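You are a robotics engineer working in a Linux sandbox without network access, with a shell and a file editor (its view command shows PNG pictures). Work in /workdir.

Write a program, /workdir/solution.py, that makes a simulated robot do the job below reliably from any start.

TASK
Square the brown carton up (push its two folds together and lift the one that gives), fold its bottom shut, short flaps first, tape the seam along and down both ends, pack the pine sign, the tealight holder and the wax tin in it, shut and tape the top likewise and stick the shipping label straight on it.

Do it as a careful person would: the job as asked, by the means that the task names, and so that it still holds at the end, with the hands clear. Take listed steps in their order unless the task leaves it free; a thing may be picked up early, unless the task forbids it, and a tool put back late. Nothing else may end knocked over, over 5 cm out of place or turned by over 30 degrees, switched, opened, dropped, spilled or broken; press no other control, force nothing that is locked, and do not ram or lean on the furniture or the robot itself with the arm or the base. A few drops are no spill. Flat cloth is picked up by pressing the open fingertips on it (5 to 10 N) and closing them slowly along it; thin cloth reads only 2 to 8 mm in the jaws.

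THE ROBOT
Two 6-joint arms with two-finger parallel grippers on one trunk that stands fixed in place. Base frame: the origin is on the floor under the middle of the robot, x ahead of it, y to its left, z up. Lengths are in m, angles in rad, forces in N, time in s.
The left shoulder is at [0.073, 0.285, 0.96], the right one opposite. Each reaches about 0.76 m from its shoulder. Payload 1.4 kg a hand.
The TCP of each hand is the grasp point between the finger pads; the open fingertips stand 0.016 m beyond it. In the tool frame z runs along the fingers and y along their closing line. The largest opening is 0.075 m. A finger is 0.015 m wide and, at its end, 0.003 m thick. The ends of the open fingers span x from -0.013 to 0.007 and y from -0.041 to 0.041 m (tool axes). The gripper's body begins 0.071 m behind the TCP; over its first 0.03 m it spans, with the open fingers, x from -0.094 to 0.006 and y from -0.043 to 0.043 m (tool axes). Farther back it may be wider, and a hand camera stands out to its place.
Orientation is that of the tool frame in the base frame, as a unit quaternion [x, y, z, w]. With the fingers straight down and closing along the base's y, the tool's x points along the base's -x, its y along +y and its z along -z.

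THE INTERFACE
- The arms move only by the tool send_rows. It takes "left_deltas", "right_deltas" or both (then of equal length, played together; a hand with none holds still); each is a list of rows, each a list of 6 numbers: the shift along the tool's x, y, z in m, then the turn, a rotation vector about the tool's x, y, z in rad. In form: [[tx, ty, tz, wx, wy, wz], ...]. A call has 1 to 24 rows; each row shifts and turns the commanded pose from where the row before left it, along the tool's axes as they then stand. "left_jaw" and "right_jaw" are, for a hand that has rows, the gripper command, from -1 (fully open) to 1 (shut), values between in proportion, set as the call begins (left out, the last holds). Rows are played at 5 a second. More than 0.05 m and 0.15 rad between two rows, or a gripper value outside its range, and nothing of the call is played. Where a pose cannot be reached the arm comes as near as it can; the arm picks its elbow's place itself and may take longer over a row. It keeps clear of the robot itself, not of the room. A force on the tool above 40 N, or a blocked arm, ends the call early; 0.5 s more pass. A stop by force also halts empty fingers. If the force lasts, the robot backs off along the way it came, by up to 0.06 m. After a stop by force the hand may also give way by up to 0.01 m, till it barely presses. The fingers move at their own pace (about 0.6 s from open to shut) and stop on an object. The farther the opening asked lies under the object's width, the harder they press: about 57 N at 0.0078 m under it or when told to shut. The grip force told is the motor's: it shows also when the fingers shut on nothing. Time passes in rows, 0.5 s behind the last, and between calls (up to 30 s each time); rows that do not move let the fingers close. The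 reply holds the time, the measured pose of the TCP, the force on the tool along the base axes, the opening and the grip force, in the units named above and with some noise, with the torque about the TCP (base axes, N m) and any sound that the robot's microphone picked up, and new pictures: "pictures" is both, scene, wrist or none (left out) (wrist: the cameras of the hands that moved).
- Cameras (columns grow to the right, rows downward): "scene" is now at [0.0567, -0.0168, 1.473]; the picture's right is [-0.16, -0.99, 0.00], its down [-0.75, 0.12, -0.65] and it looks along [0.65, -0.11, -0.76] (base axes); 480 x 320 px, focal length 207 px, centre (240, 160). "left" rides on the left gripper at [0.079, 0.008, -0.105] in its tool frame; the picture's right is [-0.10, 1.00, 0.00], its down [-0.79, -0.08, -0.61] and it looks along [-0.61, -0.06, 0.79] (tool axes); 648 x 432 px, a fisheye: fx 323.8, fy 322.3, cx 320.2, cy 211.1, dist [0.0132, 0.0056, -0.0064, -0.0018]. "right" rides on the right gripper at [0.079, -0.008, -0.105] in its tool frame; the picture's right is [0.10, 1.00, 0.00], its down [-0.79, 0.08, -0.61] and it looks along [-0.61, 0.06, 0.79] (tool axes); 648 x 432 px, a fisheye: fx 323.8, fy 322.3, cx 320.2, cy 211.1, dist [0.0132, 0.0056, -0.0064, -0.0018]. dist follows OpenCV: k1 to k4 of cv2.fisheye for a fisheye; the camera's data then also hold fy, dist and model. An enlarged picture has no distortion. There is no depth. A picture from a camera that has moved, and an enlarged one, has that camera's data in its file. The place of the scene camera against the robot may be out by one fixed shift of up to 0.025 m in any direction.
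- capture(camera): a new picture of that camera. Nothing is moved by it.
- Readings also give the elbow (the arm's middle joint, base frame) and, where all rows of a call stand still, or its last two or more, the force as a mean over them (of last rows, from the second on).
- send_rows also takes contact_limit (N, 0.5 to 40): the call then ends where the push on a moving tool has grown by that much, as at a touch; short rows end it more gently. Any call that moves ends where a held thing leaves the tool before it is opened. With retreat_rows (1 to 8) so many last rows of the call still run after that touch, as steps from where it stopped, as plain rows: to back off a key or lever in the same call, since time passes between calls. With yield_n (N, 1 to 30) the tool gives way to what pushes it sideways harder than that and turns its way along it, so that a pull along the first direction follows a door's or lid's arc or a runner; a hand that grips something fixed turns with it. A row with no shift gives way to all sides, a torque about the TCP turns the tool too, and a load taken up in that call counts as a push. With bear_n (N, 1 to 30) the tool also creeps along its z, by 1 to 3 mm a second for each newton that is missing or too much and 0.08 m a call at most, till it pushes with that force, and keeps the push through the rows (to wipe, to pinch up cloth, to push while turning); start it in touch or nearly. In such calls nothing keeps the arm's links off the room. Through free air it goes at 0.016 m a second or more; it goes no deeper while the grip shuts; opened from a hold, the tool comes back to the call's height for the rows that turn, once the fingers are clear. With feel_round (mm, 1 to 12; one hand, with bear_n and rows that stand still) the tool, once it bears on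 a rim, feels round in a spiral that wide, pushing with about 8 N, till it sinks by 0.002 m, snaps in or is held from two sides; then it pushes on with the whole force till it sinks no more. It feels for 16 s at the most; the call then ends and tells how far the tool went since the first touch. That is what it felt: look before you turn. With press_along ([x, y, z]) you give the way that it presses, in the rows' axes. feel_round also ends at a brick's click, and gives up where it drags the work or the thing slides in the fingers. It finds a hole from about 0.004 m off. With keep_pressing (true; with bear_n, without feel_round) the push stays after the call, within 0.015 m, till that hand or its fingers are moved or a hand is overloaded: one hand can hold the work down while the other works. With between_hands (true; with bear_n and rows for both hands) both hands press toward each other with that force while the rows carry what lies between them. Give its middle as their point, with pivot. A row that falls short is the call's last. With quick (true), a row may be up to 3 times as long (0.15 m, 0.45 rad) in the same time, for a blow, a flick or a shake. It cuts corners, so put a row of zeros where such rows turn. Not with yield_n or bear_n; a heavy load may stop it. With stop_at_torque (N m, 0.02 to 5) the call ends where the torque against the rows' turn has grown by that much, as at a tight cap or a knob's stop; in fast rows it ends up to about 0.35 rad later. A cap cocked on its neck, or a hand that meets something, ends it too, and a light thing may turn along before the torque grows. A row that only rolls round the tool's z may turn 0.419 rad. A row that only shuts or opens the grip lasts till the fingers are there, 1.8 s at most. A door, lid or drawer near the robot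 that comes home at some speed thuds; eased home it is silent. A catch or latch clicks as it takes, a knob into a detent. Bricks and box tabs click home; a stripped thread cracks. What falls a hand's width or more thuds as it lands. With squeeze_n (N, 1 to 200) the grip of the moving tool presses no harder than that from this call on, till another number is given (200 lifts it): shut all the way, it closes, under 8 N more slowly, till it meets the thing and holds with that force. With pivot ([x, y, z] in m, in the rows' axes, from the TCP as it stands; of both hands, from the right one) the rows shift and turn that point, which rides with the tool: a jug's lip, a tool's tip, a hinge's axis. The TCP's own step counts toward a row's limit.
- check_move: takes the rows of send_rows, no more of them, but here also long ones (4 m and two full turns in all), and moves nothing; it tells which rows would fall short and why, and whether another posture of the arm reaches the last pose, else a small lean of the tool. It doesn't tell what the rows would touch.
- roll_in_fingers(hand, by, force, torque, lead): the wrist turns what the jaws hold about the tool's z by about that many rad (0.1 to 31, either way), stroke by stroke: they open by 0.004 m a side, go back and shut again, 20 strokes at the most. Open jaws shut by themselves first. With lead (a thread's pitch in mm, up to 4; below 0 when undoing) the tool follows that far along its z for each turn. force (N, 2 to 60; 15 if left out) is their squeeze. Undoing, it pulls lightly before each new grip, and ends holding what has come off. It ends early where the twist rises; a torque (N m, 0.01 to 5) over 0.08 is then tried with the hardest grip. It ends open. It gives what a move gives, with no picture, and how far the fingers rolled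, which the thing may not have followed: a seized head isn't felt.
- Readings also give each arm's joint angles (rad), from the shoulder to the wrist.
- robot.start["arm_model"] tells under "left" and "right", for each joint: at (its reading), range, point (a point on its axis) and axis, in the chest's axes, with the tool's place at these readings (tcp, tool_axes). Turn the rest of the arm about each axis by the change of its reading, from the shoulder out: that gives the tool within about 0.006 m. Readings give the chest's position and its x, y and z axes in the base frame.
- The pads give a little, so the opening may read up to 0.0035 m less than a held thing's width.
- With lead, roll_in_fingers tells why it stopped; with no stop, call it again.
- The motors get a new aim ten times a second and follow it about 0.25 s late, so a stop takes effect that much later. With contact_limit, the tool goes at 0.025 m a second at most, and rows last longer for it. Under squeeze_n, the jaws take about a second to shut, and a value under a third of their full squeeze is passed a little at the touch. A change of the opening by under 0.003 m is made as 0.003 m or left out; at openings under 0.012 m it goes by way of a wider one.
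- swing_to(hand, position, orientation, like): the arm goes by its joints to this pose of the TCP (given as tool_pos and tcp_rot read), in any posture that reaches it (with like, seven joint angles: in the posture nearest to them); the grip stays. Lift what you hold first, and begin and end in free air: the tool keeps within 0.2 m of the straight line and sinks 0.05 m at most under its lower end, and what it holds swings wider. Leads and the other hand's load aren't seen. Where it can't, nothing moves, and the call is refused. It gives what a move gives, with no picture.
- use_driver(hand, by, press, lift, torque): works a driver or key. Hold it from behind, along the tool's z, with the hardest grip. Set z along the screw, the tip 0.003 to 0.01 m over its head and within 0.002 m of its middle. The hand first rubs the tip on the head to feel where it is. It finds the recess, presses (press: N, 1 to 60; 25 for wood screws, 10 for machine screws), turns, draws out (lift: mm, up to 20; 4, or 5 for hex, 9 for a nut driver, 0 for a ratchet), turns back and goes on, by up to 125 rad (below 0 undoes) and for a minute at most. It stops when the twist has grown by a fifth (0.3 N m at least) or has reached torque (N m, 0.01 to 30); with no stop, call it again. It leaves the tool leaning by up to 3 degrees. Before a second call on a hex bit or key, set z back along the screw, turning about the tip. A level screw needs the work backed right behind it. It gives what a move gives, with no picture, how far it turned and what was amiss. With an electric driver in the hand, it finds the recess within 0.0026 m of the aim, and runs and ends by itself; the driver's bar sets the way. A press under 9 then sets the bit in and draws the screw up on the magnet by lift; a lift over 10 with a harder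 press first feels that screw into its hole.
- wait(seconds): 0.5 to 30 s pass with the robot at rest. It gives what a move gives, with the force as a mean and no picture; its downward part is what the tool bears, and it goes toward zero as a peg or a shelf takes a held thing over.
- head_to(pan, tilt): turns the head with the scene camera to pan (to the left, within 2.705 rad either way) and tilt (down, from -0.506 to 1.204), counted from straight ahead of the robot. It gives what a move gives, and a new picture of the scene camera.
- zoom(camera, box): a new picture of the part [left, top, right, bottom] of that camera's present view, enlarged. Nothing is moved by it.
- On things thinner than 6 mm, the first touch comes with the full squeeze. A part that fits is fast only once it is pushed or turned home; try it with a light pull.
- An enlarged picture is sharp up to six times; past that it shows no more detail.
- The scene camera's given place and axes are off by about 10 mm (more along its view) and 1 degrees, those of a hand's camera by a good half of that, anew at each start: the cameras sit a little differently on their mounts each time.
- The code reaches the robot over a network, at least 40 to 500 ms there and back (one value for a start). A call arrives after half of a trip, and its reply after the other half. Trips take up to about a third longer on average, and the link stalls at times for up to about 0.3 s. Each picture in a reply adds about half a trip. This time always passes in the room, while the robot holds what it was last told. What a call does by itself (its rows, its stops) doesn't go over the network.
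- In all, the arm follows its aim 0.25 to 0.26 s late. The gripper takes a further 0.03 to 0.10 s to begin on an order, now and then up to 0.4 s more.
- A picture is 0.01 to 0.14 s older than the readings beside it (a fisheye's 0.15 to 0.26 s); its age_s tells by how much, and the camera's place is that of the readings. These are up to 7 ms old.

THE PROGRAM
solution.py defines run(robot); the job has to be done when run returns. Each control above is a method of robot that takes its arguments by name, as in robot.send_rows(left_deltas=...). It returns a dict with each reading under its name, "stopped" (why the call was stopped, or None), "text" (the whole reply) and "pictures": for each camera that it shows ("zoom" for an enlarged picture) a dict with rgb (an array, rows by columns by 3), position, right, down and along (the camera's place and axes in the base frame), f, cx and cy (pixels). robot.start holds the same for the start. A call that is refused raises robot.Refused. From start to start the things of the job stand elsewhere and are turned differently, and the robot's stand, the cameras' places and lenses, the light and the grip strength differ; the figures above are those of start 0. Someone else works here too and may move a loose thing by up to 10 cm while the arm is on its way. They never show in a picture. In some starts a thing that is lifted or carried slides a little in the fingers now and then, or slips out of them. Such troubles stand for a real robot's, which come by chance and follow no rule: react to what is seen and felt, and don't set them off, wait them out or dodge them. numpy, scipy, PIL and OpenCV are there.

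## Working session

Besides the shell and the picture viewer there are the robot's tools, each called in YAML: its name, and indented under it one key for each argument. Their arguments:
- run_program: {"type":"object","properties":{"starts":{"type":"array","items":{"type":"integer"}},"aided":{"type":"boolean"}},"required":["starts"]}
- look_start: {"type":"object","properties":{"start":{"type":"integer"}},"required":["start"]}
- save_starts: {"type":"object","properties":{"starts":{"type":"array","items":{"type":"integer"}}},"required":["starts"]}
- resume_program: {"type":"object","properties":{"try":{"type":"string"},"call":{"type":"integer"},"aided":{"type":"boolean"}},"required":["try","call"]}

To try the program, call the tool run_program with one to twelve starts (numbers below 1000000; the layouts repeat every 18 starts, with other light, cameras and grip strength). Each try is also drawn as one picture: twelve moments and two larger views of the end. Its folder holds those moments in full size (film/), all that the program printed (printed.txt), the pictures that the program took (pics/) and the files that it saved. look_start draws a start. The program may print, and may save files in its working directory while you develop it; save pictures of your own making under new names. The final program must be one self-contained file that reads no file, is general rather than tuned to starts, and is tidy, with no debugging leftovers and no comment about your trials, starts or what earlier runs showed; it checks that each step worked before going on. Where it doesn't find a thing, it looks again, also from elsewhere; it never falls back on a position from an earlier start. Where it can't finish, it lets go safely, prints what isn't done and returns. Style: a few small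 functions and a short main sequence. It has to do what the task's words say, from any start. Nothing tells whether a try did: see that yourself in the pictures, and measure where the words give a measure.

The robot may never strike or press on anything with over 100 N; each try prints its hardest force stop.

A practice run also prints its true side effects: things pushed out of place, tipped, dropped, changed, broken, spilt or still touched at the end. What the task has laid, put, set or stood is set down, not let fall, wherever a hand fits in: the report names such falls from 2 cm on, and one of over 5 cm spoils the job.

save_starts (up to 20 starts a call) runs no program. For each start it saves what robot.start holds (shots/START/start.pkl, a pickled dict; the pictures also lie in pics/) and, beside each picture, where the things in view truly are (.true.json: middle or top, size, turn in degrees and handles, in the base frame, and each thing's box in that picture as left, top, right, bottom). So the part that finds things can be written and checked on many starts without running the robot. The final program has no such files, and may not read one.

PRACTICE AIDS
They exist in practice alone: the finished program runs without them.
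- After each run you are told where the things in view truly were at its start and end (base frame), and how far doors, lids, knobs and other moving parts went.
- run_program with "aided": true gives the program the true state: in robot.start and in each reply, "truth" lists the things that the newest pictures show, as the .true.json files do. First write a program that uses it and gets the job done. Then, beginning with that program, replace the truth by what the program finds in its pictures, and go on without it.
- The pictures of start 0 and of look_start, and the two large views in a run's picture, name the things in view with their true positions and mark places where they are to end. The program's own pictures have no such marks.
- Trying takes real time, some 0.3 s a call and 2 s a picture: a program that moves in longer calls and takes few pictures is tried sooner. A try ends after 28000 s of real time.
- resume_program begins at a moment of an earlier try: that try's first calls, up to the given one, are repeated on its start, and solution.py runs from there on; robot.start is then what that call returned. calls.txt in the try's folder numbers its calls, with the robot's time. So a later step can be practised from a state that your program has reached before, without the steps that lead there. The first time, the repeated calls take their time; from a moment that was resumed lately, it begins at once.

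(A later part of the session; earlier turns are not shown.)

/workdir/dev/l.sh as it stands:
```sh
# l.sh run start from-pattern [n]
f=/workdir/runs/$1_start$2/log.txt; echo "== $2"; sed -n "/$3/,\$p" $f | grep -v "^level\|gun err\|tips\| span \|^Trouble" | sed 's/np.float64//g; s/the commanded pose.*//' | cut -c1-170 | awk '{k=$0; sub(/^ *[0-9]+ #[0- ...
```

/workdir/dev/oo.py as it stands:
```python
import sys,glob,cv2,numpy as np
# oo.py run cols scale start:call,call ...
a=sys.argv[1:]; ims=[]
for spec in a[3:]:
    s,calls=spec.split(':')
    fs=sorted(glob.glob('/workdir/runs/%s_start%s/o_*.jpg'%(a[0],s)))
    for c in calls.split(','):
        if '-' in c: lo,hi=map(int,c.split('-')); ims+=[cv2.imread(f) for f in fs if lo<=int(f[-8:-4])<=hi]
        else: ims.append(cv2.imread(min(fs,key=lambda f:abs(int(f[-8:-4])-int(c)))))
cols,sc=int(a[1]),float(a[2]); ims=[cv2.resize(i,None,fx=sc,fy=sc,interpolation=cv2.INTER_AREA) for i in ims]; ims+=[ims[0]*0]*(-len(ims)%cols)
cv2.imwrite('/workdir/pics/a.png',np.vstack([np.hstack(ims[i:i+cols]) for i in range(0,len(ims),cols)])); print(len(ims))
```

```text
truly, at the end (base frame, m): brown carton middle [0.455, 0.018, 0.792], turned -99.0 degrees; shipping label middle [0.351, 0.021, 0.845], turned 170.0 degrees; red work board middle [0.446, -0.396, 0.747], turned 82.0 degrees; black work board middle [0.511, 0.368, 0.747], turned -85.0 degrees; red tape gun middle [0.522, 0.297, 0.784], turned 4.0 degrees; brown carton left wall middle [0.397, 0.137, 0.792], turned to 90.8 degrees (shut 90.0, open 0.0)
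truly, parts that move: brown carton left bottom flap turns from 90 (shut) to 0 (open) degrees: 0 at the start, -44.5 to 172 on the way, 89.7 at the end; brown carton front bottom flap turns from 90 (shut) to 0 (open) degrees: 0 at the start, 0 to 90.6 on the way, 90 at the end; brown carton back bottom flap turns from 90 (shut) to 0 (open) degrees: 0 at the start, -12.5 to 90.7 on the way, 90 at the end; brown carton left wall turns from 90 (shut) to 0 (open) degrees: 2 at the start, 2 to 135 on the way, 90.8 at the end; brown carton right bottom flap turns from 90 (shut) to 0 (open) degrees: -0 at the start, -43.4 to 172 on the way, 89.7 at the end; brown carton back wall turns from 90 (shut) to 0 (open) degrees: 178 at the start, 45 to 178 on the way, 89.2 at the end; brown carton right wall turns from 90 (shut) to 0 (open) degrees: 2 at the start, 2 to 135 on the way, 90.8 at the end; brown carton left top flap turns from 90 (shut) to 0 (open) degrees: 0 at the start, -69.4 to 172 on the way, 94.2 at the end
DONE to step 16 #645

start 114: the program ran to its end; ended at 1422 s after 789 calls; force stops 0; side effects: none; picture: runs/188_start114/film.png
truly, at the start (base frame, m): pine sign middle [0.513, -0.523, 0.764], turned -168.0 degrees; brown carton inside top [0.466, 0.028, 0.818], turned -107.0 degrees; tealight holder middle [0.442, -0.414, 0.775], turned -174.0 degrees; wax tin middle [0.538, -0.396, 0.769], turned -170.0 degrees; shipping label middle [0.646, 0.452, 0.83], turned -87.0 degrees; brown carton front bottom flap middle [0.424, 0.041, 0.742], turned to 0.0 degrees (shut 90.0, open 0.0); brown carton left bottom flap middle [0.436, 0.069, 0.748], turned to 0.0 degrees (shut 90.0, open 0.0); brown carton back bottom flap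 middle [0.38, -0.102, 0.751], turned to 0.0 degrees (shut 90.0, open 0.0); brown carton right bottom flap middle [0.374, -0.132, 0.744], turned to -0.0 degrees (shut 90.0, open 0.0); brown carton left wall middle [0.518, 0.044, 0.748], turned to 2.0 degrees (shut 90.0, open 0.0); brown carton back wall middle [0.464, -0.128, 0.751], turned to 178.0 degrees (shut 90.0, open 0.0); red work board middle [0.5, -0.454, 0.747], turned -170.0 degrees; brown carton right wall middle [0.456, -0.157, 0.744], turned to 2.0 degrees (shut 90.0, open 0.0); brown carton left top flap middle [0.599, 0.019, 0.748], turned to 0.0 degrees (shut 90.0, open 0.0); brown carton front top flap middle [0.594, -0.011, 0.742], turned to 0.0 degrees (shut 90.0, open 0.0); brown carton back top flap middle [0.549, -0.154, 0.751], turned to 0.0 degrees (shut 90.0, open 0.0)
truly, at the end (base frame, m): brown carton middle [0.476, 0.024, 0.792], turned -100.0 degrees; shipping label middle [0.368, 0.027, 0.845], turned 169.0 degrees; red work board middle [0.5, -0.454, 0.747], turned -170.0 degrees
truly, parts that move: brown carton front bottom flap turns from 90 (shut) to 0 (open) degrees: 0 at the start, -2 to 90.5 on the way, 90 at the end; brown carton left bottom flap turns from 90 (shut) to 0 (open) degrees: 0 at the start, -44.1 to 172 on the way, 89.7 at the end; brown carton back bottom flap turns from 90 (shut) to 0 (open) degrees: 0 at the start, -8.8 to 90.5 on the way, 90.1 at the end; brown carton right bottom flap turns from 90 (shut) to 0 (open) degrees: -0 at the start, -43.1 to 172 on the way, 89.8 at the end; brown carton left wall turns from 90 (shut) to 0 (open) degrees: 2 at the start, 2 to 135 on the way, 87.5 at the end; brown carton back wall turns from 90 (shut) to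 0 (open) degrees: 178 at the start, 45 to 178 on the way, 92.5 at the end; brown carton right wall turns from 90 (shut) to 0 (open) degrees: 2 at the start, 2 to 135 on the way, 87.5 at the end; brown carton left top flap turns from 90 (shut) to 0 (open) degrees: 0 at the start, -68.8 to 172 on the way, 92.8 at the end
#566 T seal: the tack does not hold
DONE to step 16 #788

start 115: the program ran to its end; ended at 768 s after 433 calls; force stops 0; side effects: none; picture: runs/188_start115/film.png
truly, at the start (base frame, m): pine sign middle [0.495, -0.566, 0.764], turned 175.0 degrees; brown carton inside top [0.409, -0.025, 0.818], turned -86.0 degrees; tealight holder middle [0.461, -0.44, 0.775], turned 169.0 degrees; wax tin middle [0.558, -0.453, 0.769], turned 173.0 degrees; shipping label middle [0.563, 0.333, 0.83], turned -93.0 degrees; brown carton back bottom flap middle [0.375, -0.177, 0.751], turned to 0.0 degrees (shut 90.0, open 0.0); brown carton left bottom flap middle [0.367, 0.003, 0.748], turned to 0.0 degrees (shut 90.0, open 0.0); brown carton front bottom flap middle [0.365, -0.028, 0.742], turned to 0.0 degrees (shut 90.0, open 0.0); brown carton back wall middle [0.464, -0.171, 0.751], turned to 178.0 degrees (shut 90.0, open 0.0); brown carton left wall middle [0.452, 0.008, 0.748], turned to 2.0 degrees (shut 90.0, open 0.0); brown carton back top flap middle [0.553, -0.166, 0.751], turned to 0.0 degrees (shut 90.0, open 0.0); brown carton left top flap middle [0.537, 0.014, 0.748], turned to 0.0 degrees (shut 90.0, open 0.0); red tape gun middle [0.484, 0.197, 0.784], turned -3.0 degrees; brown carton front top flap middle [0.543, -0.016, 0.742], turned to 0.0 degrees (shut 90.0, open 0.0); black work board middle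 [0.494, 0.264, 0.747], turned -93.0 degrees; red work board middle [0.504, -0.496, 0.747], turned 173.0 degrees
truly, at the end (base frame, m): brown carton middle [0.493, -0.076, 0.792], turned -90.0 degrees; pine sign middle [0.446, -0.081, 0.757], turned -92.0 degrees; tealight holder middle [0.382, -0.078, 0.764], turned -91.0 degrees; wax tin middle [0.554, -0.45, 0.783], turned -132.0 degrees; shipping label middle [0.563, 0.333, 0.83], turned -93.0 degrees; brown carton back top flap middle [0.34, -0.077, 0.881], turned to 1.1 degrees (shut 90.0, open 0.0); brown carton back wall middle [0.339, -0.077, 0.792], turned to 90.2 degrees (shut 90.0, open 0.0); brown carton right top flap middle [0.416, -0.2, 0.873], turned to -25.9 degrees (shut 90.0, open 0.0); brown carton right wall middle [0.416, -0.183, 0.792], turned to 89.8 degrees (shut 90.0, open 0.0); brown carton left top flap middle [0.416, 0.047, 0.874], turned to -25.7 degrees (shut 90.0, open 0.0); brown carton back bottom flap middle [0.377, -0.077, 0.742], turned to 90.1 degrees (shut 90.0, open 0.0); brown carton front top flap middle [0.494, -0.076, 0.881], turned to -2.4 degrees (shut 90.0, open 0.0); red tape gun middle [0.395, 0.364, 0.784], turned -83.0 degrees; brown carton right bottom flap middle [0.416, -0.145, 0.746], turned to 89.9 degrees (shut 90.0, open 0.0); brown carton left wall middle [0.416, 0.03, 0.792], turned to 89.8 degrees (shut 90.0, open 0.0); brown carton left bottom flap middle [0.416, -0.008, 0.746], turned to 89.9 degrees (shut 90.0, open 0.0)
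truly, parts that move: brown carton back bottom flap turns from 90 (shut) to 0 (open) degrees: 0 at the start, -10.2 to 90.6 on the way, 90.1 at the end; brown carton left bottom flap turns from 90 (shut) to 0 (open) degrees: 0 at the start, -44.2 to 165.7 on the way, 89.9 at the end; brown carton front bottom flap turns from 90 (shut) to 0 (open) degrees: 0 at the start, 0 to 90.6 on the way, 90.2 at the end; brown carton back wall turns from 90 (shut) to 0 (open) degrees: 178 at the start, 45 to 178 on the way, 90.2 at the end; brown carton left wall turns from 90 (shut) to 0 (open) degrees: 2 at the start, 2 to 135 on the way, 89.8 at the end; brown carton back top flap turns from 90 (shut) to 0 (open) degrees: 0 at the start, 0 to 2.9 on the way, 1.1 at the end; brown carton left top flap turns from 90 (shut) to 0 (open) degrees: 0 at the start, -69 to 0.9 on the way, -25.7 at the end; brown carton front top flap turns from 90 (shut) to 0 (open) degrees: 0 at the start, -2.9 to 6.2 on the way, -2.4 at the end
#412 T pack>pick_good: the wax tin is not between the fingers
#431 T pack>pick_good>good: the wax tin is not found
FAILED step 11 #432

start 116: the program ran to its end; ended at 1376 s after 681 calls; force stops 0; side effects: none; picture: runs/188_start116/film.png
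truly, at the start (base frame, m): pine sign middle [0.448, -0.312, 0.764], turned 33.0 degrees; brown carton inside top [0.312, 0.089, 0.818], turned -88.0 degrees; tealight holder middle [0.552, -0.39, 0.775], turned 27.0 degrees; wax tin middle [0.467, -0.44, 0.769], turned 31.0 degrees; shipping label middle [0.481, 0.473, 0.83], turned -90.0 degrees; brown carton left wall middle [0.356, 0.121, 0.748], turned to 2.0 degrees (shut 90.0, open 0.0); brown carton left bottom flap middle [0.271, 0.118, 0.748], turned to 0.0 degrees (shut 90.0, open 0.0); brown carton front bottom flap middle [0.268, 0.088, 0.742], turned to 0.0 degrees (shut 90.0, open 0.0); brown carton left top flap middle [0.441, 0.124, 0.748], turned to 0.0 degrees (shut 90.0, open 0.0); brown carton front top flap middle [0.446, 0.094, 0.742], turned to 0.0 degrees (shut 90.0, open 0.0); brown carton back wall middle [0.363, -0.059, 0.751], turned to 178.0 degrees (shut 90.0, open 0.0); brown carton back bottom flap middle [0.274, -0.062, 0.751], turned to 0.0 degrees (shut 90.0, open 0.0); brown carton right wall middle [0.364, -0.089, 0.744], turned to 2.0 degrees (shut 90.0, open 0.0); brown carton back top flap middle [0.451, -0.055, 0.751], turned to 0.0 degrees (shut 90.0, open 0.0); brown carton right bottom flap middle [0.279, -0.092, 0.744], turned to -0.0 degrees (shut 90.0, open 0.0); brown carton right top flap middle [0.449, -0.086, 0.744], turned to -0.0 degrees (shut 90.0, open 0.0)
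truly, at the end (base frame, m): brown carton middle [0.467, -0.012, 0.792], turned -118.0 degrees; shipping label middle [0.373, 0.032, 0.845], turned 151.0 degrees; black work board middle [0.416, 0.402, 0.747], turned -90.0 degrees; red tape gun middle [0.406, 0.333, 0.784], turned 0.0 degrees; red work board middle [0.483, -0.373, 0.747], turned 31.0 degrees
truly, parts that move: brown carton left wall turns from 90 (shut) to 0 (open) degrees: 2 at the start, 2 to 135 on the way, 92.1 at the end; brown carton left bottom flap turns from 90 (shut) to 0 (open) degrees: 0 at the start, -44.1 to 172 on the way, 89.7 at the end; brown carton front bottom flap turns from 90 (shut) to 0 (open) degrees: 0 at the start, 0 to 90.5 on the way, 90 at the end; brown carton left top flap turns from 90 (shut) to 0 (open) degrees: 0 at the start, -69.8 to 162.4 on the way, 91.8 at the end; brown carton front top flap turns from 90 (shut) to 0 (open) degrees: 0 at the start, -2.3 to 90.5 on the way, 90.5 at the end; brown carton back wall turns from 90 (shut) to 0 (open) degrees: 178 at the start, 45 to 178 on the way, 87.9 at the end; brown carton back bottom flap turns from 90 (shut) to 0 (open) degrees: 0 at the start, -7.5 to 90.4 on the way, 90 at the end; brown carton right wall turns from 90 (shut) to 0 (open) degrees: 2 at the start, 2 to 135 on the way, 92.1 at the end
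DONE to step 16 #680

start 117: the program ran to its end; ended at 628 s after 306 calls; force stops 1, the hardest at 40 N; side effects: order carton back bottom is still touched; order carton front bottom is still touched; picture: runs/188_start117/film.png
truly, at the start (base frame, m): pine sign middle [0.41, -0.355, 0.764], turned 16.0 degrees; brown carton inside top [0.332, -0.01, 0.818], turned -88.0 degrees; tealight holder middle [0.489, -0.459, 0.775], turned 10.0 degrees; wax tin middle [0.394, -0.484, 0.769], turned 14.0 degrees; shipping label middle [0.566, 0.392, 0.83], turned -89.0 degrees; brown carton left bottom flap middle [0.29, 0.019, 0.748], turned to 0.0 degrees (shut 90.0, open 0.0); brown carton back bottom flap middle [0.293, -0.161, 0.751], turned to 0.0 degrees (shut 90.0, open 0.0); brown carton front bottom flap middle [0.288, -0.012, 0.742], turned to 0.0 degrees (shut 90.0, open 0.0); brown carton back wall middle [0.381, -0.158, 0.751], turned to 178.0 degrees (shut 90.0, open 0.0); brown carton left wall middle [0.375, 0.022, 0.748], turned to 2.0 degrees (shut 90.0, open 0.0); brown carton back top flap middle [0.47, -0.155, 0.751], turned to 0.0 degrees (shut 90.0, open 0.0); brown carton left top flap middle [0.46, 0.024, 0.748], turned to 0.0 degrees (shut 90.0, open 0.0); brown carton front top flap middle [0.465, -0.006, 0.742], turned to 0.0 degrees (shut 90.0, open 0.0); red work board middle [0.428, -0.423, 0.747], turned 14.0 degrees; red tape gun middle [0.496, 0.252, 0.784], turned 1.0 degrees; carton leaflet middle [0.68, -0.112, 0.873], turned -88.0 degrees
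truly, at the end (base frame, m): brown carton middle [0.3, 0.051, 0.866], turned -120.0 degrees; pine sign middle [0.41, -0.355, 0.764], turned 16.0 degrees; brown carton inside top [0.367, 0.012, 0.911], turned -120.0 degrees; wax tin middle [0.394, -0.484, 0.769], turned 14.0 degrees; shipping label middle [0.566, 0.392, 0.83], turned -89.0 degrees; brown carton right bottom flap middle [0.332, -0.051, 0.908], turned to 97.8 degrees (shut 90.0, open 0.0); brown carton back bottom flap middle [0.397, -0.013, 0.922], turned to 82.5 degrees (shut 90.0, open 0.0); brown carton front bottom flap middle [0.333, 0.032, 0.922], turned to 82.5 degrees (shut 90.0, open 0.0); brown carton right wall middle [0.312, -0.083, 0.866], turned to 87.4 degrees (shut 90.0, open 0.0); brown carton back wall middle [0.43, -0.032, 0.866], turned to 92.6 degrees (shut 90.0, open 0.0); brown carton left bottom flap middle [0.398, 0.07, 0.91], turned to 94.5 degrees (shut 90.0, open 0.0); brown carton right top flap middle [0.311, -0.083, 0.782], turned to 0.0 degrees (shut 90.0, open 0.0); brown carton left wall middle [0.419, 0.102, 0.866], turned to 87.4 degrees (shut 90.0, open 0.0); brown carton front top flap middle [0.301, 0.05, 0.778], turned to 0.7 degrees (shut 90.0, open 0.0); brown carton back top flap middle [0.429, -0.032, 0.778], turned to 1.1 degrees (shut 90.0, open 0.0); brown carton left top flap middle [0.419, 0.102, 0.782], turned to 0.0 degrees (shut 90.0, open 0.0)
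truly, parts that move: brown carton left bottom flap turns from 90 (shut) to 0 (open) degrees: 0 at the start, -44.6 to 172 on the way, 94.5 at the end; brown carton back bottom flap turns from 90 (shut) to 0 (open) degrees: 0 at the start, -10.5 to 90.6 on the way, 82.5 at the end; brown carton front bottom flap turns from 90 (shut) to 0 (open) degrees: 0 at the start, -0.9 to 90.8 on the way, 82.5 at the end; brown carton back wall turns from 90 (shut) to 0 (open) degrees: 178 at the start, 45 to 178 on the way, 92.6 at the end; brown carton left wall turns from 90 (shut) to 0 (open) degrees: 2 at the start, 2 to 135 on the way, 87.4 at the end; brown carton back top flap turns from 90 (shut) to 0 (open) degrees: 0 at the start, -0.4 to 2.3 on the way, 1.1 at the end; brown carton left top flap turns from 90 (shut) to 0 (open) degrees: 0 at the start, 0 to 0 on the way, 0 at the end; brown carton front top flap turns from 90 (shut) to 0 (open) degrees: 0 at the start, -0.8 to 5.1 on the way, 0.7 at the end
#144 T square_up>push_folds>push>play>play: the arm was stopped: stopped in row 9 (right hand): the force on the tool passed its limit at 40 N (the readin
#280 T seal>shut_long_flaps>play>play: the arm was stopped: stopped in row 3 (right hand): the arm was blocked (hand on something outside); the comma
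#304 T seal>shut_long_flaps>play>play: the arm was stopped: stopped in row 3 (right hand): the arm was blocked (hand on something outside); the comma
FAILED step 6 #305
```

```bash
cd /workdir && cat src/g_flaps.py src/h_tape.py
```

```text
# ---------------------------------------------------------------- the flaps

TAPING_YAW = -27


def on_flap(box, flap, angle, reach, out=0.0):
    """A point on a flap's outer face with the flap folded in by angle, the way to its free edge, and its normal."""
    side = 1 if flap in (NEAR, RIGHT_END) else -1
    if flap in (NEAR, FAR):
        inward, hinge = side * box.across, LONG_HINGE * UP - side * HALF_WIDTH * box.across
    else:
        inward, hinge = side * yawed(box.skew - 90) @ box.along, SHORT_HINGE * UP - side * HALF_LENGTH * box.along
    edgeward, normal = cos(angle) * UP + sin(angle) * inward, sin(angle) * UP - cos(angle) * inward
    return box.middle + hinge - CARD / 2 * inward + reach * edgeward + (0.002 + out) * normal, edgeward, normal


def ease_short_flaps(arms, eyes, foot, bends):
    """Pinch both short flaps, bring the carton to a place by them, lean it over if it is askew, and bend their
    stiff creases outward: pushed in unbent, they would fold the carton flat again."""
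    def pinch(hand, box, angle, height=0.0):
        point, edgeward, normal = on_flap(box, LEFT_END if hand == 'left' else RIGHT_END, angle, 0.047, -0.002)
        across = SIDE[hand] * np.cross(normal, edgeward)
        edgeward = cos(max(angle, 0)) * edgeward + sin(max(angle, 0)) * normal
        return Pose(point + height * edgeward, frame(sin(ahead) * across - cos(ahead) * edgeward, -across))

    def hands(box, angle=None, height=0.0):
        return {hand: pinch(hand, box, box.flaps[flap] if angle is None else angle, height) for hand, flap in (('left', LEFT_END), ('right', RIGHT_END))}

    ahead = np.interp(max(eyes.carton().foot[0], foot[0]), [0.33, 0.45], [18, 35])
    box = approach(arms, eyes.carton_place, lambda box: hands(box, None, 0.055), opening=0.05)
    arms.reach(**hands(box))
    arms.grip(left=0, right=0)
    expect(all(0.0005 < arms.gap(hand) < 0.008 for hand in SIDE), 'a short flap is not between the fingers')
    way = [box._replace(foot=box.foot + k * (foot - box.foot), yaw=(1 - k) * box.yaw, skew=box.skew + k * (90 - box.skew)) for k in (0.33, 0.67, 1)]
    arms.move(step=0.012, **in_step(*map(hands, way)))
    if box.skew < 86:
        for leans, rest in (((14, 28, 42, 55), 6), ((42, 28, 14, 0), 0)):
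            arms.move(step=0.008, rest=rest, **in_step(*(hands(way[-1]._replace(yaw=-lean / 2, skew=90 + lean)) for lean in leans)))
    arms.move(step=0.006, rest=2, **in_step(*(hands(way[-1], angle, -0.004) for angle in np.linspace(0, bends[0], 5))))
    arms.move(step=0.008, rest=1, **in_step(*(hands(way[-1], angle) for angle in np.linspace(*bends, 5))))
    arms.grip(left=0.03, right=0.03)
    arms.move(step=0.015, **hands(way[-1], bends[1], 0.06))
    eyes.foresee(foot=foot, yaw=0, skew=90, flaps=(*box.flaps[:2], min(bends[1], 0), min(bends[1], 0)))


def ease_bottom(arms, eyes):
    ease_short_flaps(arms, eyes, eyes.site, (-45, -6))


def fold_short_flaps(arms, eyes):
    """Bend both short flaps right down into the carton, so that they stay down when let go.
    The first push is brisk and made with spread fingers, so that the carton does not slip out sideways."""
    def finger(hand, box, angle, force=0.0, out=0.0):
        point, _, normal = on_flap(box, LEFT_END if hand == 'left' else RIGHT_END, angle, np.interp(angle, [0, 60, 150], [0.062, 0.055, 0.045]), out)
        tilt = np.interp(angle, [0, 60, 90, 135, 150, 180], [29, 41, 50, 58, 64, 89])
        return touching(point, normal, leaning(hand, box._replace(yaw=box.yaw + box.skew - 90), tilt, 90), force)

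    def hands(box, *how):
        return {hand: finger(hand, box, *how) for hand in SIDE}

    for enough in (88, 86, 76, 70):
        box = eyes.carton()
        start = min(box.flaps[LEFT_END], box.flaps[RIGHT_END])
        if start > enough:
            return
        if abs(box.skew - 90) > 6 and max(box.flaps) < 30:
            arms.withdraw(*SIDE, by=0.06)
            arms.park()
            ease_bottom(arms, eyes)
            continue
        start = min(start, 45)
        box = approach(arms, eyes.carton_place, lambda box: hands(box, start, 0, 0.025), opening=0.06)
        arms.reach(**hands(box, start, 0, 0.004))
        eyes.or_else = [box]
        box = box._replace(yaw=box.yaw + (box.skew - 90) / 2, skew=90)
        arms.move(step=0.045, **in_step(hands(box, (start + 62) / 2, 2.4), hands(box, 62, 4.5)))
        arms.move(step=0.01, opening=0, **in_step(*(hands(box, a, 3) for a in range(75, 151, 15))))
        for hand in SIDE:
            arms.move(step=0.01, rest=2, **{hand: [finger(hand, box, a, 4) for a in (165, 178)]})
            arms.move(step=0.012, **{hand: [finger(hand, box, a, 3) for a in (165, 150)]})
        arms.move(step=0.015, **in_step(*(hands(box, a) for a in (135, 120, 105, 90, 75)), hands(box, 45, 0, 0.035)))
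        eyes.foresee(yaw=box.yaw, skew=90, flaps=(0, 0, 97, 97))
    raise Trouble('the short flaps do not stay down')


def on_seam(hand, box, along, across, force=0.0, height=0.0, toward=90):
    point = box.top + along * box.along + across * box.across + height * UP
    return Pose(point, leaning(hand, box, 45, toward), -force * UP, np.array([0.003, 0, 0.016]))


def tow(arms, eyes, foot, yaw):
    """Pinch the standing carton's far flap and slide the carton by it to a place."""
    def pinch(box, force=ZERO, lift=0.0):
        point = on_flap(box, FAR, angle, 0.058 + lift, -0.002)[0] - 0.045 * box.along
        return Pose(point, turn(box.along, -angle) @ leaning('right', box, tilt, 90), force, ZERO)

    arms.park()
    angle, tilt = eyes.carton().flaps[FAR], np.interp(max(eyes.box.foot[0], foot[0]), [0.37, 0.45], [42, 28])
    held = box = approach(arms, eyes.carton_place, lambda box: dict(right=pinch(box, lift=0.045)), opening=0.05)
    arms.reach(right=pinch(box))
    arms.grip(right=0)
    expect(0.0005 < arms.gap('right') < 0.008, 'the far flap is not between the fingers')
    for _ in range(3):
        held = held._replace(foot=held.foot + foot - box.foot, yaw=held.yaw + yaw - box.yaw)
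        arms.move(step=0.012, rest=1, right=pinch(held, -2 * UP))
        box = eyes.carton(stiff=True, foot=foot, yaw=yaw)
        if norm(box.foot - foot) < 0.01 and abs(box.yaw - yaw) < 3:
            break
    arms.move(rest=3, opening=0.03, right=pinch(held))
    arms.move(step=0.015, right=pinch(held, lift=0.055))


def creasing(box, flap, done=0.0, share=0.0, out=0.0, height=0.0):
    """One hand on a long flap that is folded by the fraction done. The other props the light carton against it:
    the right one by the springy far flap, the left one at the near wall."""
    def finger(hand, point, toward, force):
        return Pose(point + height * UP, leaning(hand, box, 42, toward), force, np.array([0, 0, 0.016]))

    def bending(hand, flap, bend):
        angle = box.flaps[flap] + bend
        point, _, normal = on_flap(box, flap, angle, np.interp(angle, [0, 45], [0.06, 0.054]), out + 0.004 * cos(angle) ** 2)
        return finger(hand, point, 45 + angle / 4 if hand == 'left' else 88, -share * min(bend / 5, 7) * normal)

    bend = done * (90 - box.flaps[flap])
    if flap == NEAR:
        return dict(left=bending('left', NEAR, bend), right=bending('right', FAR, np.interp(done, [0, 0.4, 0.57, 1], [0, 33, 30, 8])))
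    right = bending('right', FAR, bend)
    return dict(left=finger('left', on_flap(box, NEAR, 0, -0.014, out + 0.002)[0], 65, right.force * [-1, -1, 0]), right=right)


def crease_long_flap(arms, eyes, flap):
    """Fold a long flap right down; it springs back half way."""
    box = approach(arms, eyes.carton_place, lambda box: creasing(box, flap, 0, 0, 0.025, 0.04), opening=0)
    arms.move(step=0.015, **creasing(box, flap, 0, 0, 0.025))
    arms.reach(**creasing(box, flap, 0, 0, 0.004))
    eyes.or_else = [box]
    arms.move(step=0.02, rest=3, **in_step(*(creasing(box, flap, done, 1) for done in (0.13, 0.26, 0.4, 0.57, 0.72, 0.86, 1))))
    box = box._replace(flaps=(50, 50 if flap == FAR else box.flaps[FAR], *box.flaps[2:]))
    arms.move(step=0.012, **in_step(creasing(box, flap, 0, 0, 0.002), creasing(box, flap, 0, 0, 0.025, 0.03)))
    eyes.foresee(flaps=box.flaps)


def shut_long_flaps(arms, eyes):
    """Crease the long flaps, and hold them shut with the right hand, one finger on each, near the carton's end."""
    def fingers(box, *how):
        return on_seam('right', box, -0.072, 0, *how)

    for _ in range(9):
        box = eyes.carton()
        bring, slack = (tow, 1) if box.flaps[FAR] < 30 else (shift, 1.4)
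        if norm(box.foot - eyes.site) > 0.025 * slack or abs(box.yaw - TAPING_YAW) > 7 * slack:
            bring(arms, eyes, eyes.site, TAPING_YAW + 2)
        elif min(box.flaps[:2]) < 41:
            crease_long_flap(arms, eyes, NEAR if box.flaps[NEAR] < 41 else FAR)
        else:
            arms.park('left')
            box = approach(arms, eyes.carton_place, lambda box: dict(right=fingers(box, 0, 0.075)), opening=0.072)
            arms.reach(right=fingers(box, 0, 0.05))
            arms.move(step=0.008, right=[fingers(box, 2, 0.03), fingers(box, 8, 0.016)])
            arms.move(step=0.008, rest=1, opening=0.044, right=fingers(box, 16))
            arms.trim('right', box.across, box.along)
            arms.move(rest=2, right=fingers(box, 17))
            return expect(min(eyes.carton(flaps=SHUT).flaps[:2]) > 75, 'the long flaps are not shut')
    raise Trouble('the long flaps are not creased')


# ---------------------------------------------------------------- the tape gun

CARRY_HOLDS = [handle_hold(1, slant, 0.215) for slant in (75, 85, 95, 105)]
WORK_HOLD = handle_hold(-1, 75, 0.195)


def hold_room(arms, hold, *guns):
    return min(0.02, arms.room(['gun', 'black board'], 0.06, left=[hold.pose(gun).back(by) for gun in guns for by in (0, 0.08)]))


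def pick_gun(arms, eyes, hold):
    arms.arm['left'].take()
    gun = approach(arms, eyes.gun, lambda gun: dict(left=hold.pose(gun).back(0.07)), opening=0.06)
    arms.move(step=0.015, rest=1, left=hold.pose(gun))
    arms.grip(left=0)
    expect(0.012 < arms.gap('left') < 0.035, 'the handle is not between the fingers')
    arms.arm['left'].take(*hold.load(), hold.pose(gun))
    arms.things.pop('gun')
    arms.move(step=0.012, left=hold.pose(gun).moved(0.03 * UP))


def put_gun(arms, eyes, hold, gun):
    arms.set_down('left', hold.pose(gun), 0.06)
    eyes.foresee_gun(gun)


def move_gun(arms, eyes, to):
    """Lay the gun at one of its places on its board."""
    place = eyes.gun_places[to]
    for _ in range(3):
        gun = eyes.gun()
        if norm(gun.block().middle - place.block().middle) < 0.025 and gun.axes[:, 0] @ place.axes[:, 0] > cos(12):
            return
        hold = max(CARRY_HOLDS, key=lambda hold: hold_room(arms, hold, gun, place))
        pick_gun(arms, eyes, hold)
        put_gun(arms, eyes, hold, place)
        arms.park('left')
    raise Trouble('the tape gun is not in its place')


def gun_stand(arms):
    """Where the gun waits between jobs: across the free end of its board, so that both holds reach it."""
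    board, feeder = arms.things['black board'], arms.things['feeder']

    def lying(yaw, ahead, aside):
        return lying_gun([*(board.middle + board.axes @ [ahead, aside, 0])[:2], yaw])

    def room(*place):
        gun = lying(*place)
        body = gun.roller + GUN_BALLS[:, :3] @ gun.axes.T
        return min(hold_room(arms, CARRY_HOLDS[0], gun), hold_room(arms, WORK_HOLD, gun), (feeder.gap(body) - GUN_BALLS[:, 3]).min() - 0.004)

    return lying(*best(room, (-80, -90, -70, -100), (-0.085, -0.065, -0.045), (0.09, 0.065, 0.04, 0.01)))


def roller_at(box, hold, along, height, lean, push=0.0, press=0.0):
    """The gun upright in the seam's plane, its handle leaning toward the left end."""
    nose, way = -cos(lean) * UP - sin(lean) * box.along, cos(lean) * box.along - sin(lean) * UP
    gun = Gun(box.top + along * box.along + height * UP, np.column_stack([nose, -way, np.cross(way, nose)]))
    return hold.pose(gun, push * box.along - press * UP)


def sight_gun(arms, eyes, hold):
    """Measure how the gun really sits in the hand."""
    tcp, axes = arms.reading('left')
    gun = eyes.held_gun(hold.gun(tcp, axes))
    hold = Hold(axes.T @ (gun.roller - tcp), axes.T @ gun.axes)
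    arms.arm['left'].take(*hold.load(), arms.arm['left'].origin)
    return hold


def tack(arms, box, hold):
    """A short strip across the middle of the seam keeps the flaps shut while the right hand makes way.
    Tells whether the tape was heard to unroll."""
    def roller(along, *how):
        return roller_at(box, hold, along, *how)

    arms.move(step=0.012, rest=2, left=roller(0, 0.028, 25))
    arms.trim('left')
    for press in (7, 10, 13):
        arms.heard.clear()
        arms.move(step=0.005, rest=1, left=[roller(0, 0.008, 25), roller(0, ROLLER - 0.004, 25, 0, press)])
        arms.move(step=0.01, rest=1, left=roller(0.075, ROLLER - 0.004, 25, 0, press))
        if 'rip' in arms.heard:
            break
        arms.move(step=0.015, left=[roller(0.075, 0.028, 25), roller(0, 0.028, 25)])
    arms.move(step=0.012, left=[roller(0.075, ROLLER, 25), roller(0.075, 0.08, 25), roller(0.09, 0.12, 25)])
    return 'rip' in arms.heard


def steady(box, across, force=0.0, height=0.0):
    """The right fingertips on the shut flaps: beside the seam with the hand leaning out of the gun's way, or on the seam."""
    along, bearing, pitch = (np.interp(across, [0, 0.055], ends) for ends in ([-0.06, -0.04], [50, 40], [46, 35]))
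    axes = frame(box.axes @ [-cos(pitch) * sin(bearing), cos(pitch) * cos(bearing), -sin(pitch)], UP)
    return Pose(box.top + along * box.along + across * box.across + height * UP, axes, -force * UP, np.array([-0.011, 0, 0.015]))


def run_strip(arms, eyes, hold):
    """One strip up the right end, along the seam and down the left end, cut off on the blade.
    Tells whether the tape was heard to unroll on both ends."""
    box, end, tail = eyes.box, HALF_LENGTH + CARD + ROLLER, 0.055

    def roll(*places, step=0.006, rest=1, trim=()):
        arms.heard.clear()
        arms.move(step=step, rest=rest, left=[roller_at(box, hold, *place) for place in places])
        arms.trim('left', box.across, *trim)
        return arms.heard.copy()

    def take_hold(push):
        roll((-end - 0.012, -tail + 0.003, 8), (-end - 0.002, -tail + 0.004, 6), trim=[UP])
        roll((-end, -tail + 0.005, 6, push), rest=2)
        if 'rip' in roll((-end, -0.022, 6, 5)):
            return True
        roll((-end - 0.012, -0.025, 8))

    roll((-end - 0.025, 0.05, 15), (-end - 0.025, -tail + 0.003, 12), step=0.025, trim=(UP, box.along))
    expect(any(take_hold(push) for push in (6, 7.5, 9)), 'the tape does not take hold')
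    early = roll((-end, -0.002, 7, 5), trim=[UP])
    early |= roll((-end, 0.004, 8, 3), (-end + 0.002, ROLLER, 10, 1), trim=[UP])
    early |= roll((-end + 0.012, ROLLER + 0.003, 14), (-end + 0.024, ROLLER + 0.002, 18), trim=[box.along])
    arms.arm['left'].bias = arms.arm['left'].bias * [1, 1, 0]
    for along, lean in ((-0.085, 20), (-0.03, 31), (0.03, 42), (0.085, 50)):
        early |= roll((along, ROLLER, lean, 0, 7), step=0.01, trim=[box.along])
    arms.move(step=0.012, right=[steady(box, 0.055), steady(box, 0.055, 0, 0.035), steady(box, 0, 0, 0.035)])
    box = eyes.carton()
    arms.reach(right=steady(box, 0, 0, 0.015))
    arms.move(step=0.008, right=[steady(box, 0), steady(box, 0, 14)])
    early |= roll((end - 0.02, ROLLER, 54, 0, 5), (end - 0.012, ROLLER, 58), trim=[box.along])
    early |= roll((end - 0.002, ROLLER / 2, 61), (end, -0.008, 63), (end, -0.02, 63), trim=[UP])
    late = roll((end, -0.022, 63, -5), (end, -0.037, 63, -6), trim=[UP])
    early |= late
    late |= roll((end, -tail, 63, -6), trim=[UP])
    down_the_end = 'rip' in late and arms.lag('left')[2] > -0.02
    roll((end, -tail, 28, -4), step=0.008)
    roll((0.16, -0.03, 25), (0.17, 0.06, 20), step=0.012)
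    return down_the_end and 'snap' not in early


def seal(arms, eyes):
    """Fold the long flaps shut and tape them."""
    if eyes.carton().taped:
        slide(arms, eyes, eyes.site, TAPING_YAW)
        arms.park()
    else:
        shut_long_flaps(arms, eyes)
    pick_gun(arms, eyes, WORK_HOLD)
    arms.move(left=arms.aim('left').moved(0.08 * UP))
    box = eyes.carton()
    arms.travel(left=roller_at(box, WORK_HOLD, 0.03, 0.05, 25))
    hold = sight_gun(arms, eyes, WORK_HOLD)
    if not box.taped:
        expect(tack(arms, box, hold), 'the tape does not take hold')
        arms.withdraw('right')
        expect(min(eyes.carton().flaps[:2]) > 68, 'the tack does not hold')
        eyes.or_else = []
        box = eyes.carton(skew=90, flaps=SHUT, taped=True)
    expect(abs(box.yaw - TAPING_YAW) < 14, 'the carton has turned')
    arms.travel(right=steady(box, 0.055, 0, 0.03), opening=0)
    arms.move(step=0.008, rest=1, right=[steady(box, 0.055), steady(box, 0.055, 14)])
    arms.move(rest=2, left=roller_at(box, hold, -0.06, 0.05, 15))
    hold = sight_gun(arms, eyes, hold)
    whole = run_strip(arms, eyes, hold)  # DEV print('STRIP', whole)
    arms.withdraw('right')
    put_gun(arms, eyes, hold, eyes.gun_places['stand'])
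    arms.park()  # DEV eyes.carton(); ends(arms, eyes)
    expect(whole, 'the strip is not whole')
```

```bash
cd /workdir && sh dev/l.sh 188 110 "STEP 6" 60; sh dev/l.sh 188 117 "STEP 6" 60
```

```text
== 110
 389 #210 STEP 6 shutting and taping the bottom
 389 #211 > shut_long_flaps
 389 #212 > tow
 415 #225 BOX 1 (0.369 -0.020) y-24 a90[-1 -3 91 95] TRUE 1 (0.367 -0.027) y-24 a89[-1 -5 93 95]
 417 #227 BOX 1 (0.386 -0.024) y-26 a90[-1 -3 91 95] TRUE 1 (0.384 -0.030) y-27 a89[-1 -5 93 95] Q 0.98 0.16 0.47
 417 #228 BOX 1 (0.386 -0.024) y-26 a90[-1 -3 91 95] TRUE 1 (0.384 -0.030) y-27 a89[-1 -5 93 95] Q 0.98 0.16 0.48
#228 T seal>shut_long_flaps>tow>carton>find_carton: the carton is not found
 417 #229 > let_go
     #230 REACH left [0.22  0.501 1.032] [ 0.9  0.1  1.4  1.6 -0.   0.1] [-0.05]
 431 #239 BOX 1 (0.385 -0.027) y-27 a89[-3 -1 95 91] ?
 431 #241 > shut_long_flaps
 431 #242 > crease_long_flap
 445 #246 BOX 1 (0.384 -0.027) y-27 a89[-2 -2 94 89] TRUE 1 (0.383 -0.033) y-27 a89[-1 -5 93 95]
 454 #252 BOX 1 (0.385 -0.030) y-33 a92[48 10 93 84] TRUE 1 (0.384 -0.035) y-33 a92[47  7 92 95]
 454 #252 > crease_long_flap
 454 #253 BOX 1 (0.385 -0.030) y-33 a92[48 10 93 84] TRUE 1 (0.384 -0.035) y-33 a92[47  7 92 95]
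 467 #260 BOX 1 (0.383 -0.030) y-34 a92[51 47 96 85] TRUE 1 (0.382 -0.035) y-34 a92[47 47 93 95]
 475 #263 BOX 1 (0.383 -0.030) y-34 a92[51 47 96 85] TRUE 1 (0.383 -0.035) y-34 a92[47 47 93 95]
 478 #265 BOX 1 (0.383 -0.030) y-35 a92[51 47 96 85] TRUE 1 (0.383 -0.035) y-34 a92[47 47 93 95]
 484 #270 BOX 1 (0.385 -0.032) y-35 a92[88 92 90 90]
 484 #270 > pick_gun
 502 #281 held gun off [-2.  6. -4.] [ 1. -1. -1.] true [-3. -2.  1.]
 502 #281 > tack
     #283 heard: rip
     #285 heard: snap
     #286 heard: rip
 514 #287 BOX 1 (0.390 -0.032) y-35 a90[56 55 94 87] TRUE 1 (0.389 -0.037) y-35 a90[53 55 93 95]
#287 T seal: the tack does not hold
FAILED step 6 #288
== 117
 497 #237 STEP 6 shutting and taping the bottom
 497 #238 > shut_long_flaps
 497 #239 > tow
 524 #250 BOX 1 (0.373 0.019) y-24 a89[-1 -2 93 93]
 528 #253 BOX 1 (0.374 0.018) y-24 a89[-3  1 94 91] TRUE 1 (0.370 0.020) y-24 a89[-1 -2 95 98]
 528 #253 > crease_long_flap
 528 #254 BOX 1 (0.374 0.018) y-25 a89[-3  1 94 91] TRUE 1 (0.370 0.020) y-24 a89[-1 -2 95 98]
 550 #263 BOX 1 (0.376 0.015) y-30 a90[52 10 93 95]
 550 #263 > crease_long_flap
 564 #271 BOX 1 (0.375 0.015) y-31 a91[51 51 95 92] TRUE 1 (0.371 0.017) y-30 a90[48 48 95 98]
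 574 #274 BOX 1 (0.375 0.015) y-30 a91[51 51 95 92] TRUE 1 (0.371 0.016) y-30 a90[48 48 95 98]
 576 #276 BOX 1 (0.375 0.015) y-31 a91[51 51 95 92] TRUE 1 (0.371 0.016) y-30 a90[48 48 95 98]
#280 T seal>shut_long_flaps>play>play: the arm was stopped: stopped in row 3 (right hand): the arm was blocked (hand on something outside); the comma
 584 #281 > let_go
 600 #292 BOX 1 (0.369 0.008) y-30 a87[55 50 96 91] ?
 600 #294 BOX 1 (0.369 0.008) y-30 a87[54 54 97 90] ?
 600 #294 > shut_long_flaps
 616 #300 BOX 1 (0.369 0.008) y-30 a87[54 54 96 91] TRUE 1 (0.365 0.009) y-30 a87[51 51 94 98]
#304 T seal>shut_long_flaps>play>play: the arm was stopped: stopped in row 3 (right hand): the arm was blocked (hand on something outside); the comma
FAILED step 6 #305
```

```bash
cd /workdir && python3 dev/oo.py 188 3 0.9 110:225,227,270,281,287,288 117:276,281,305
```

```text
9
```

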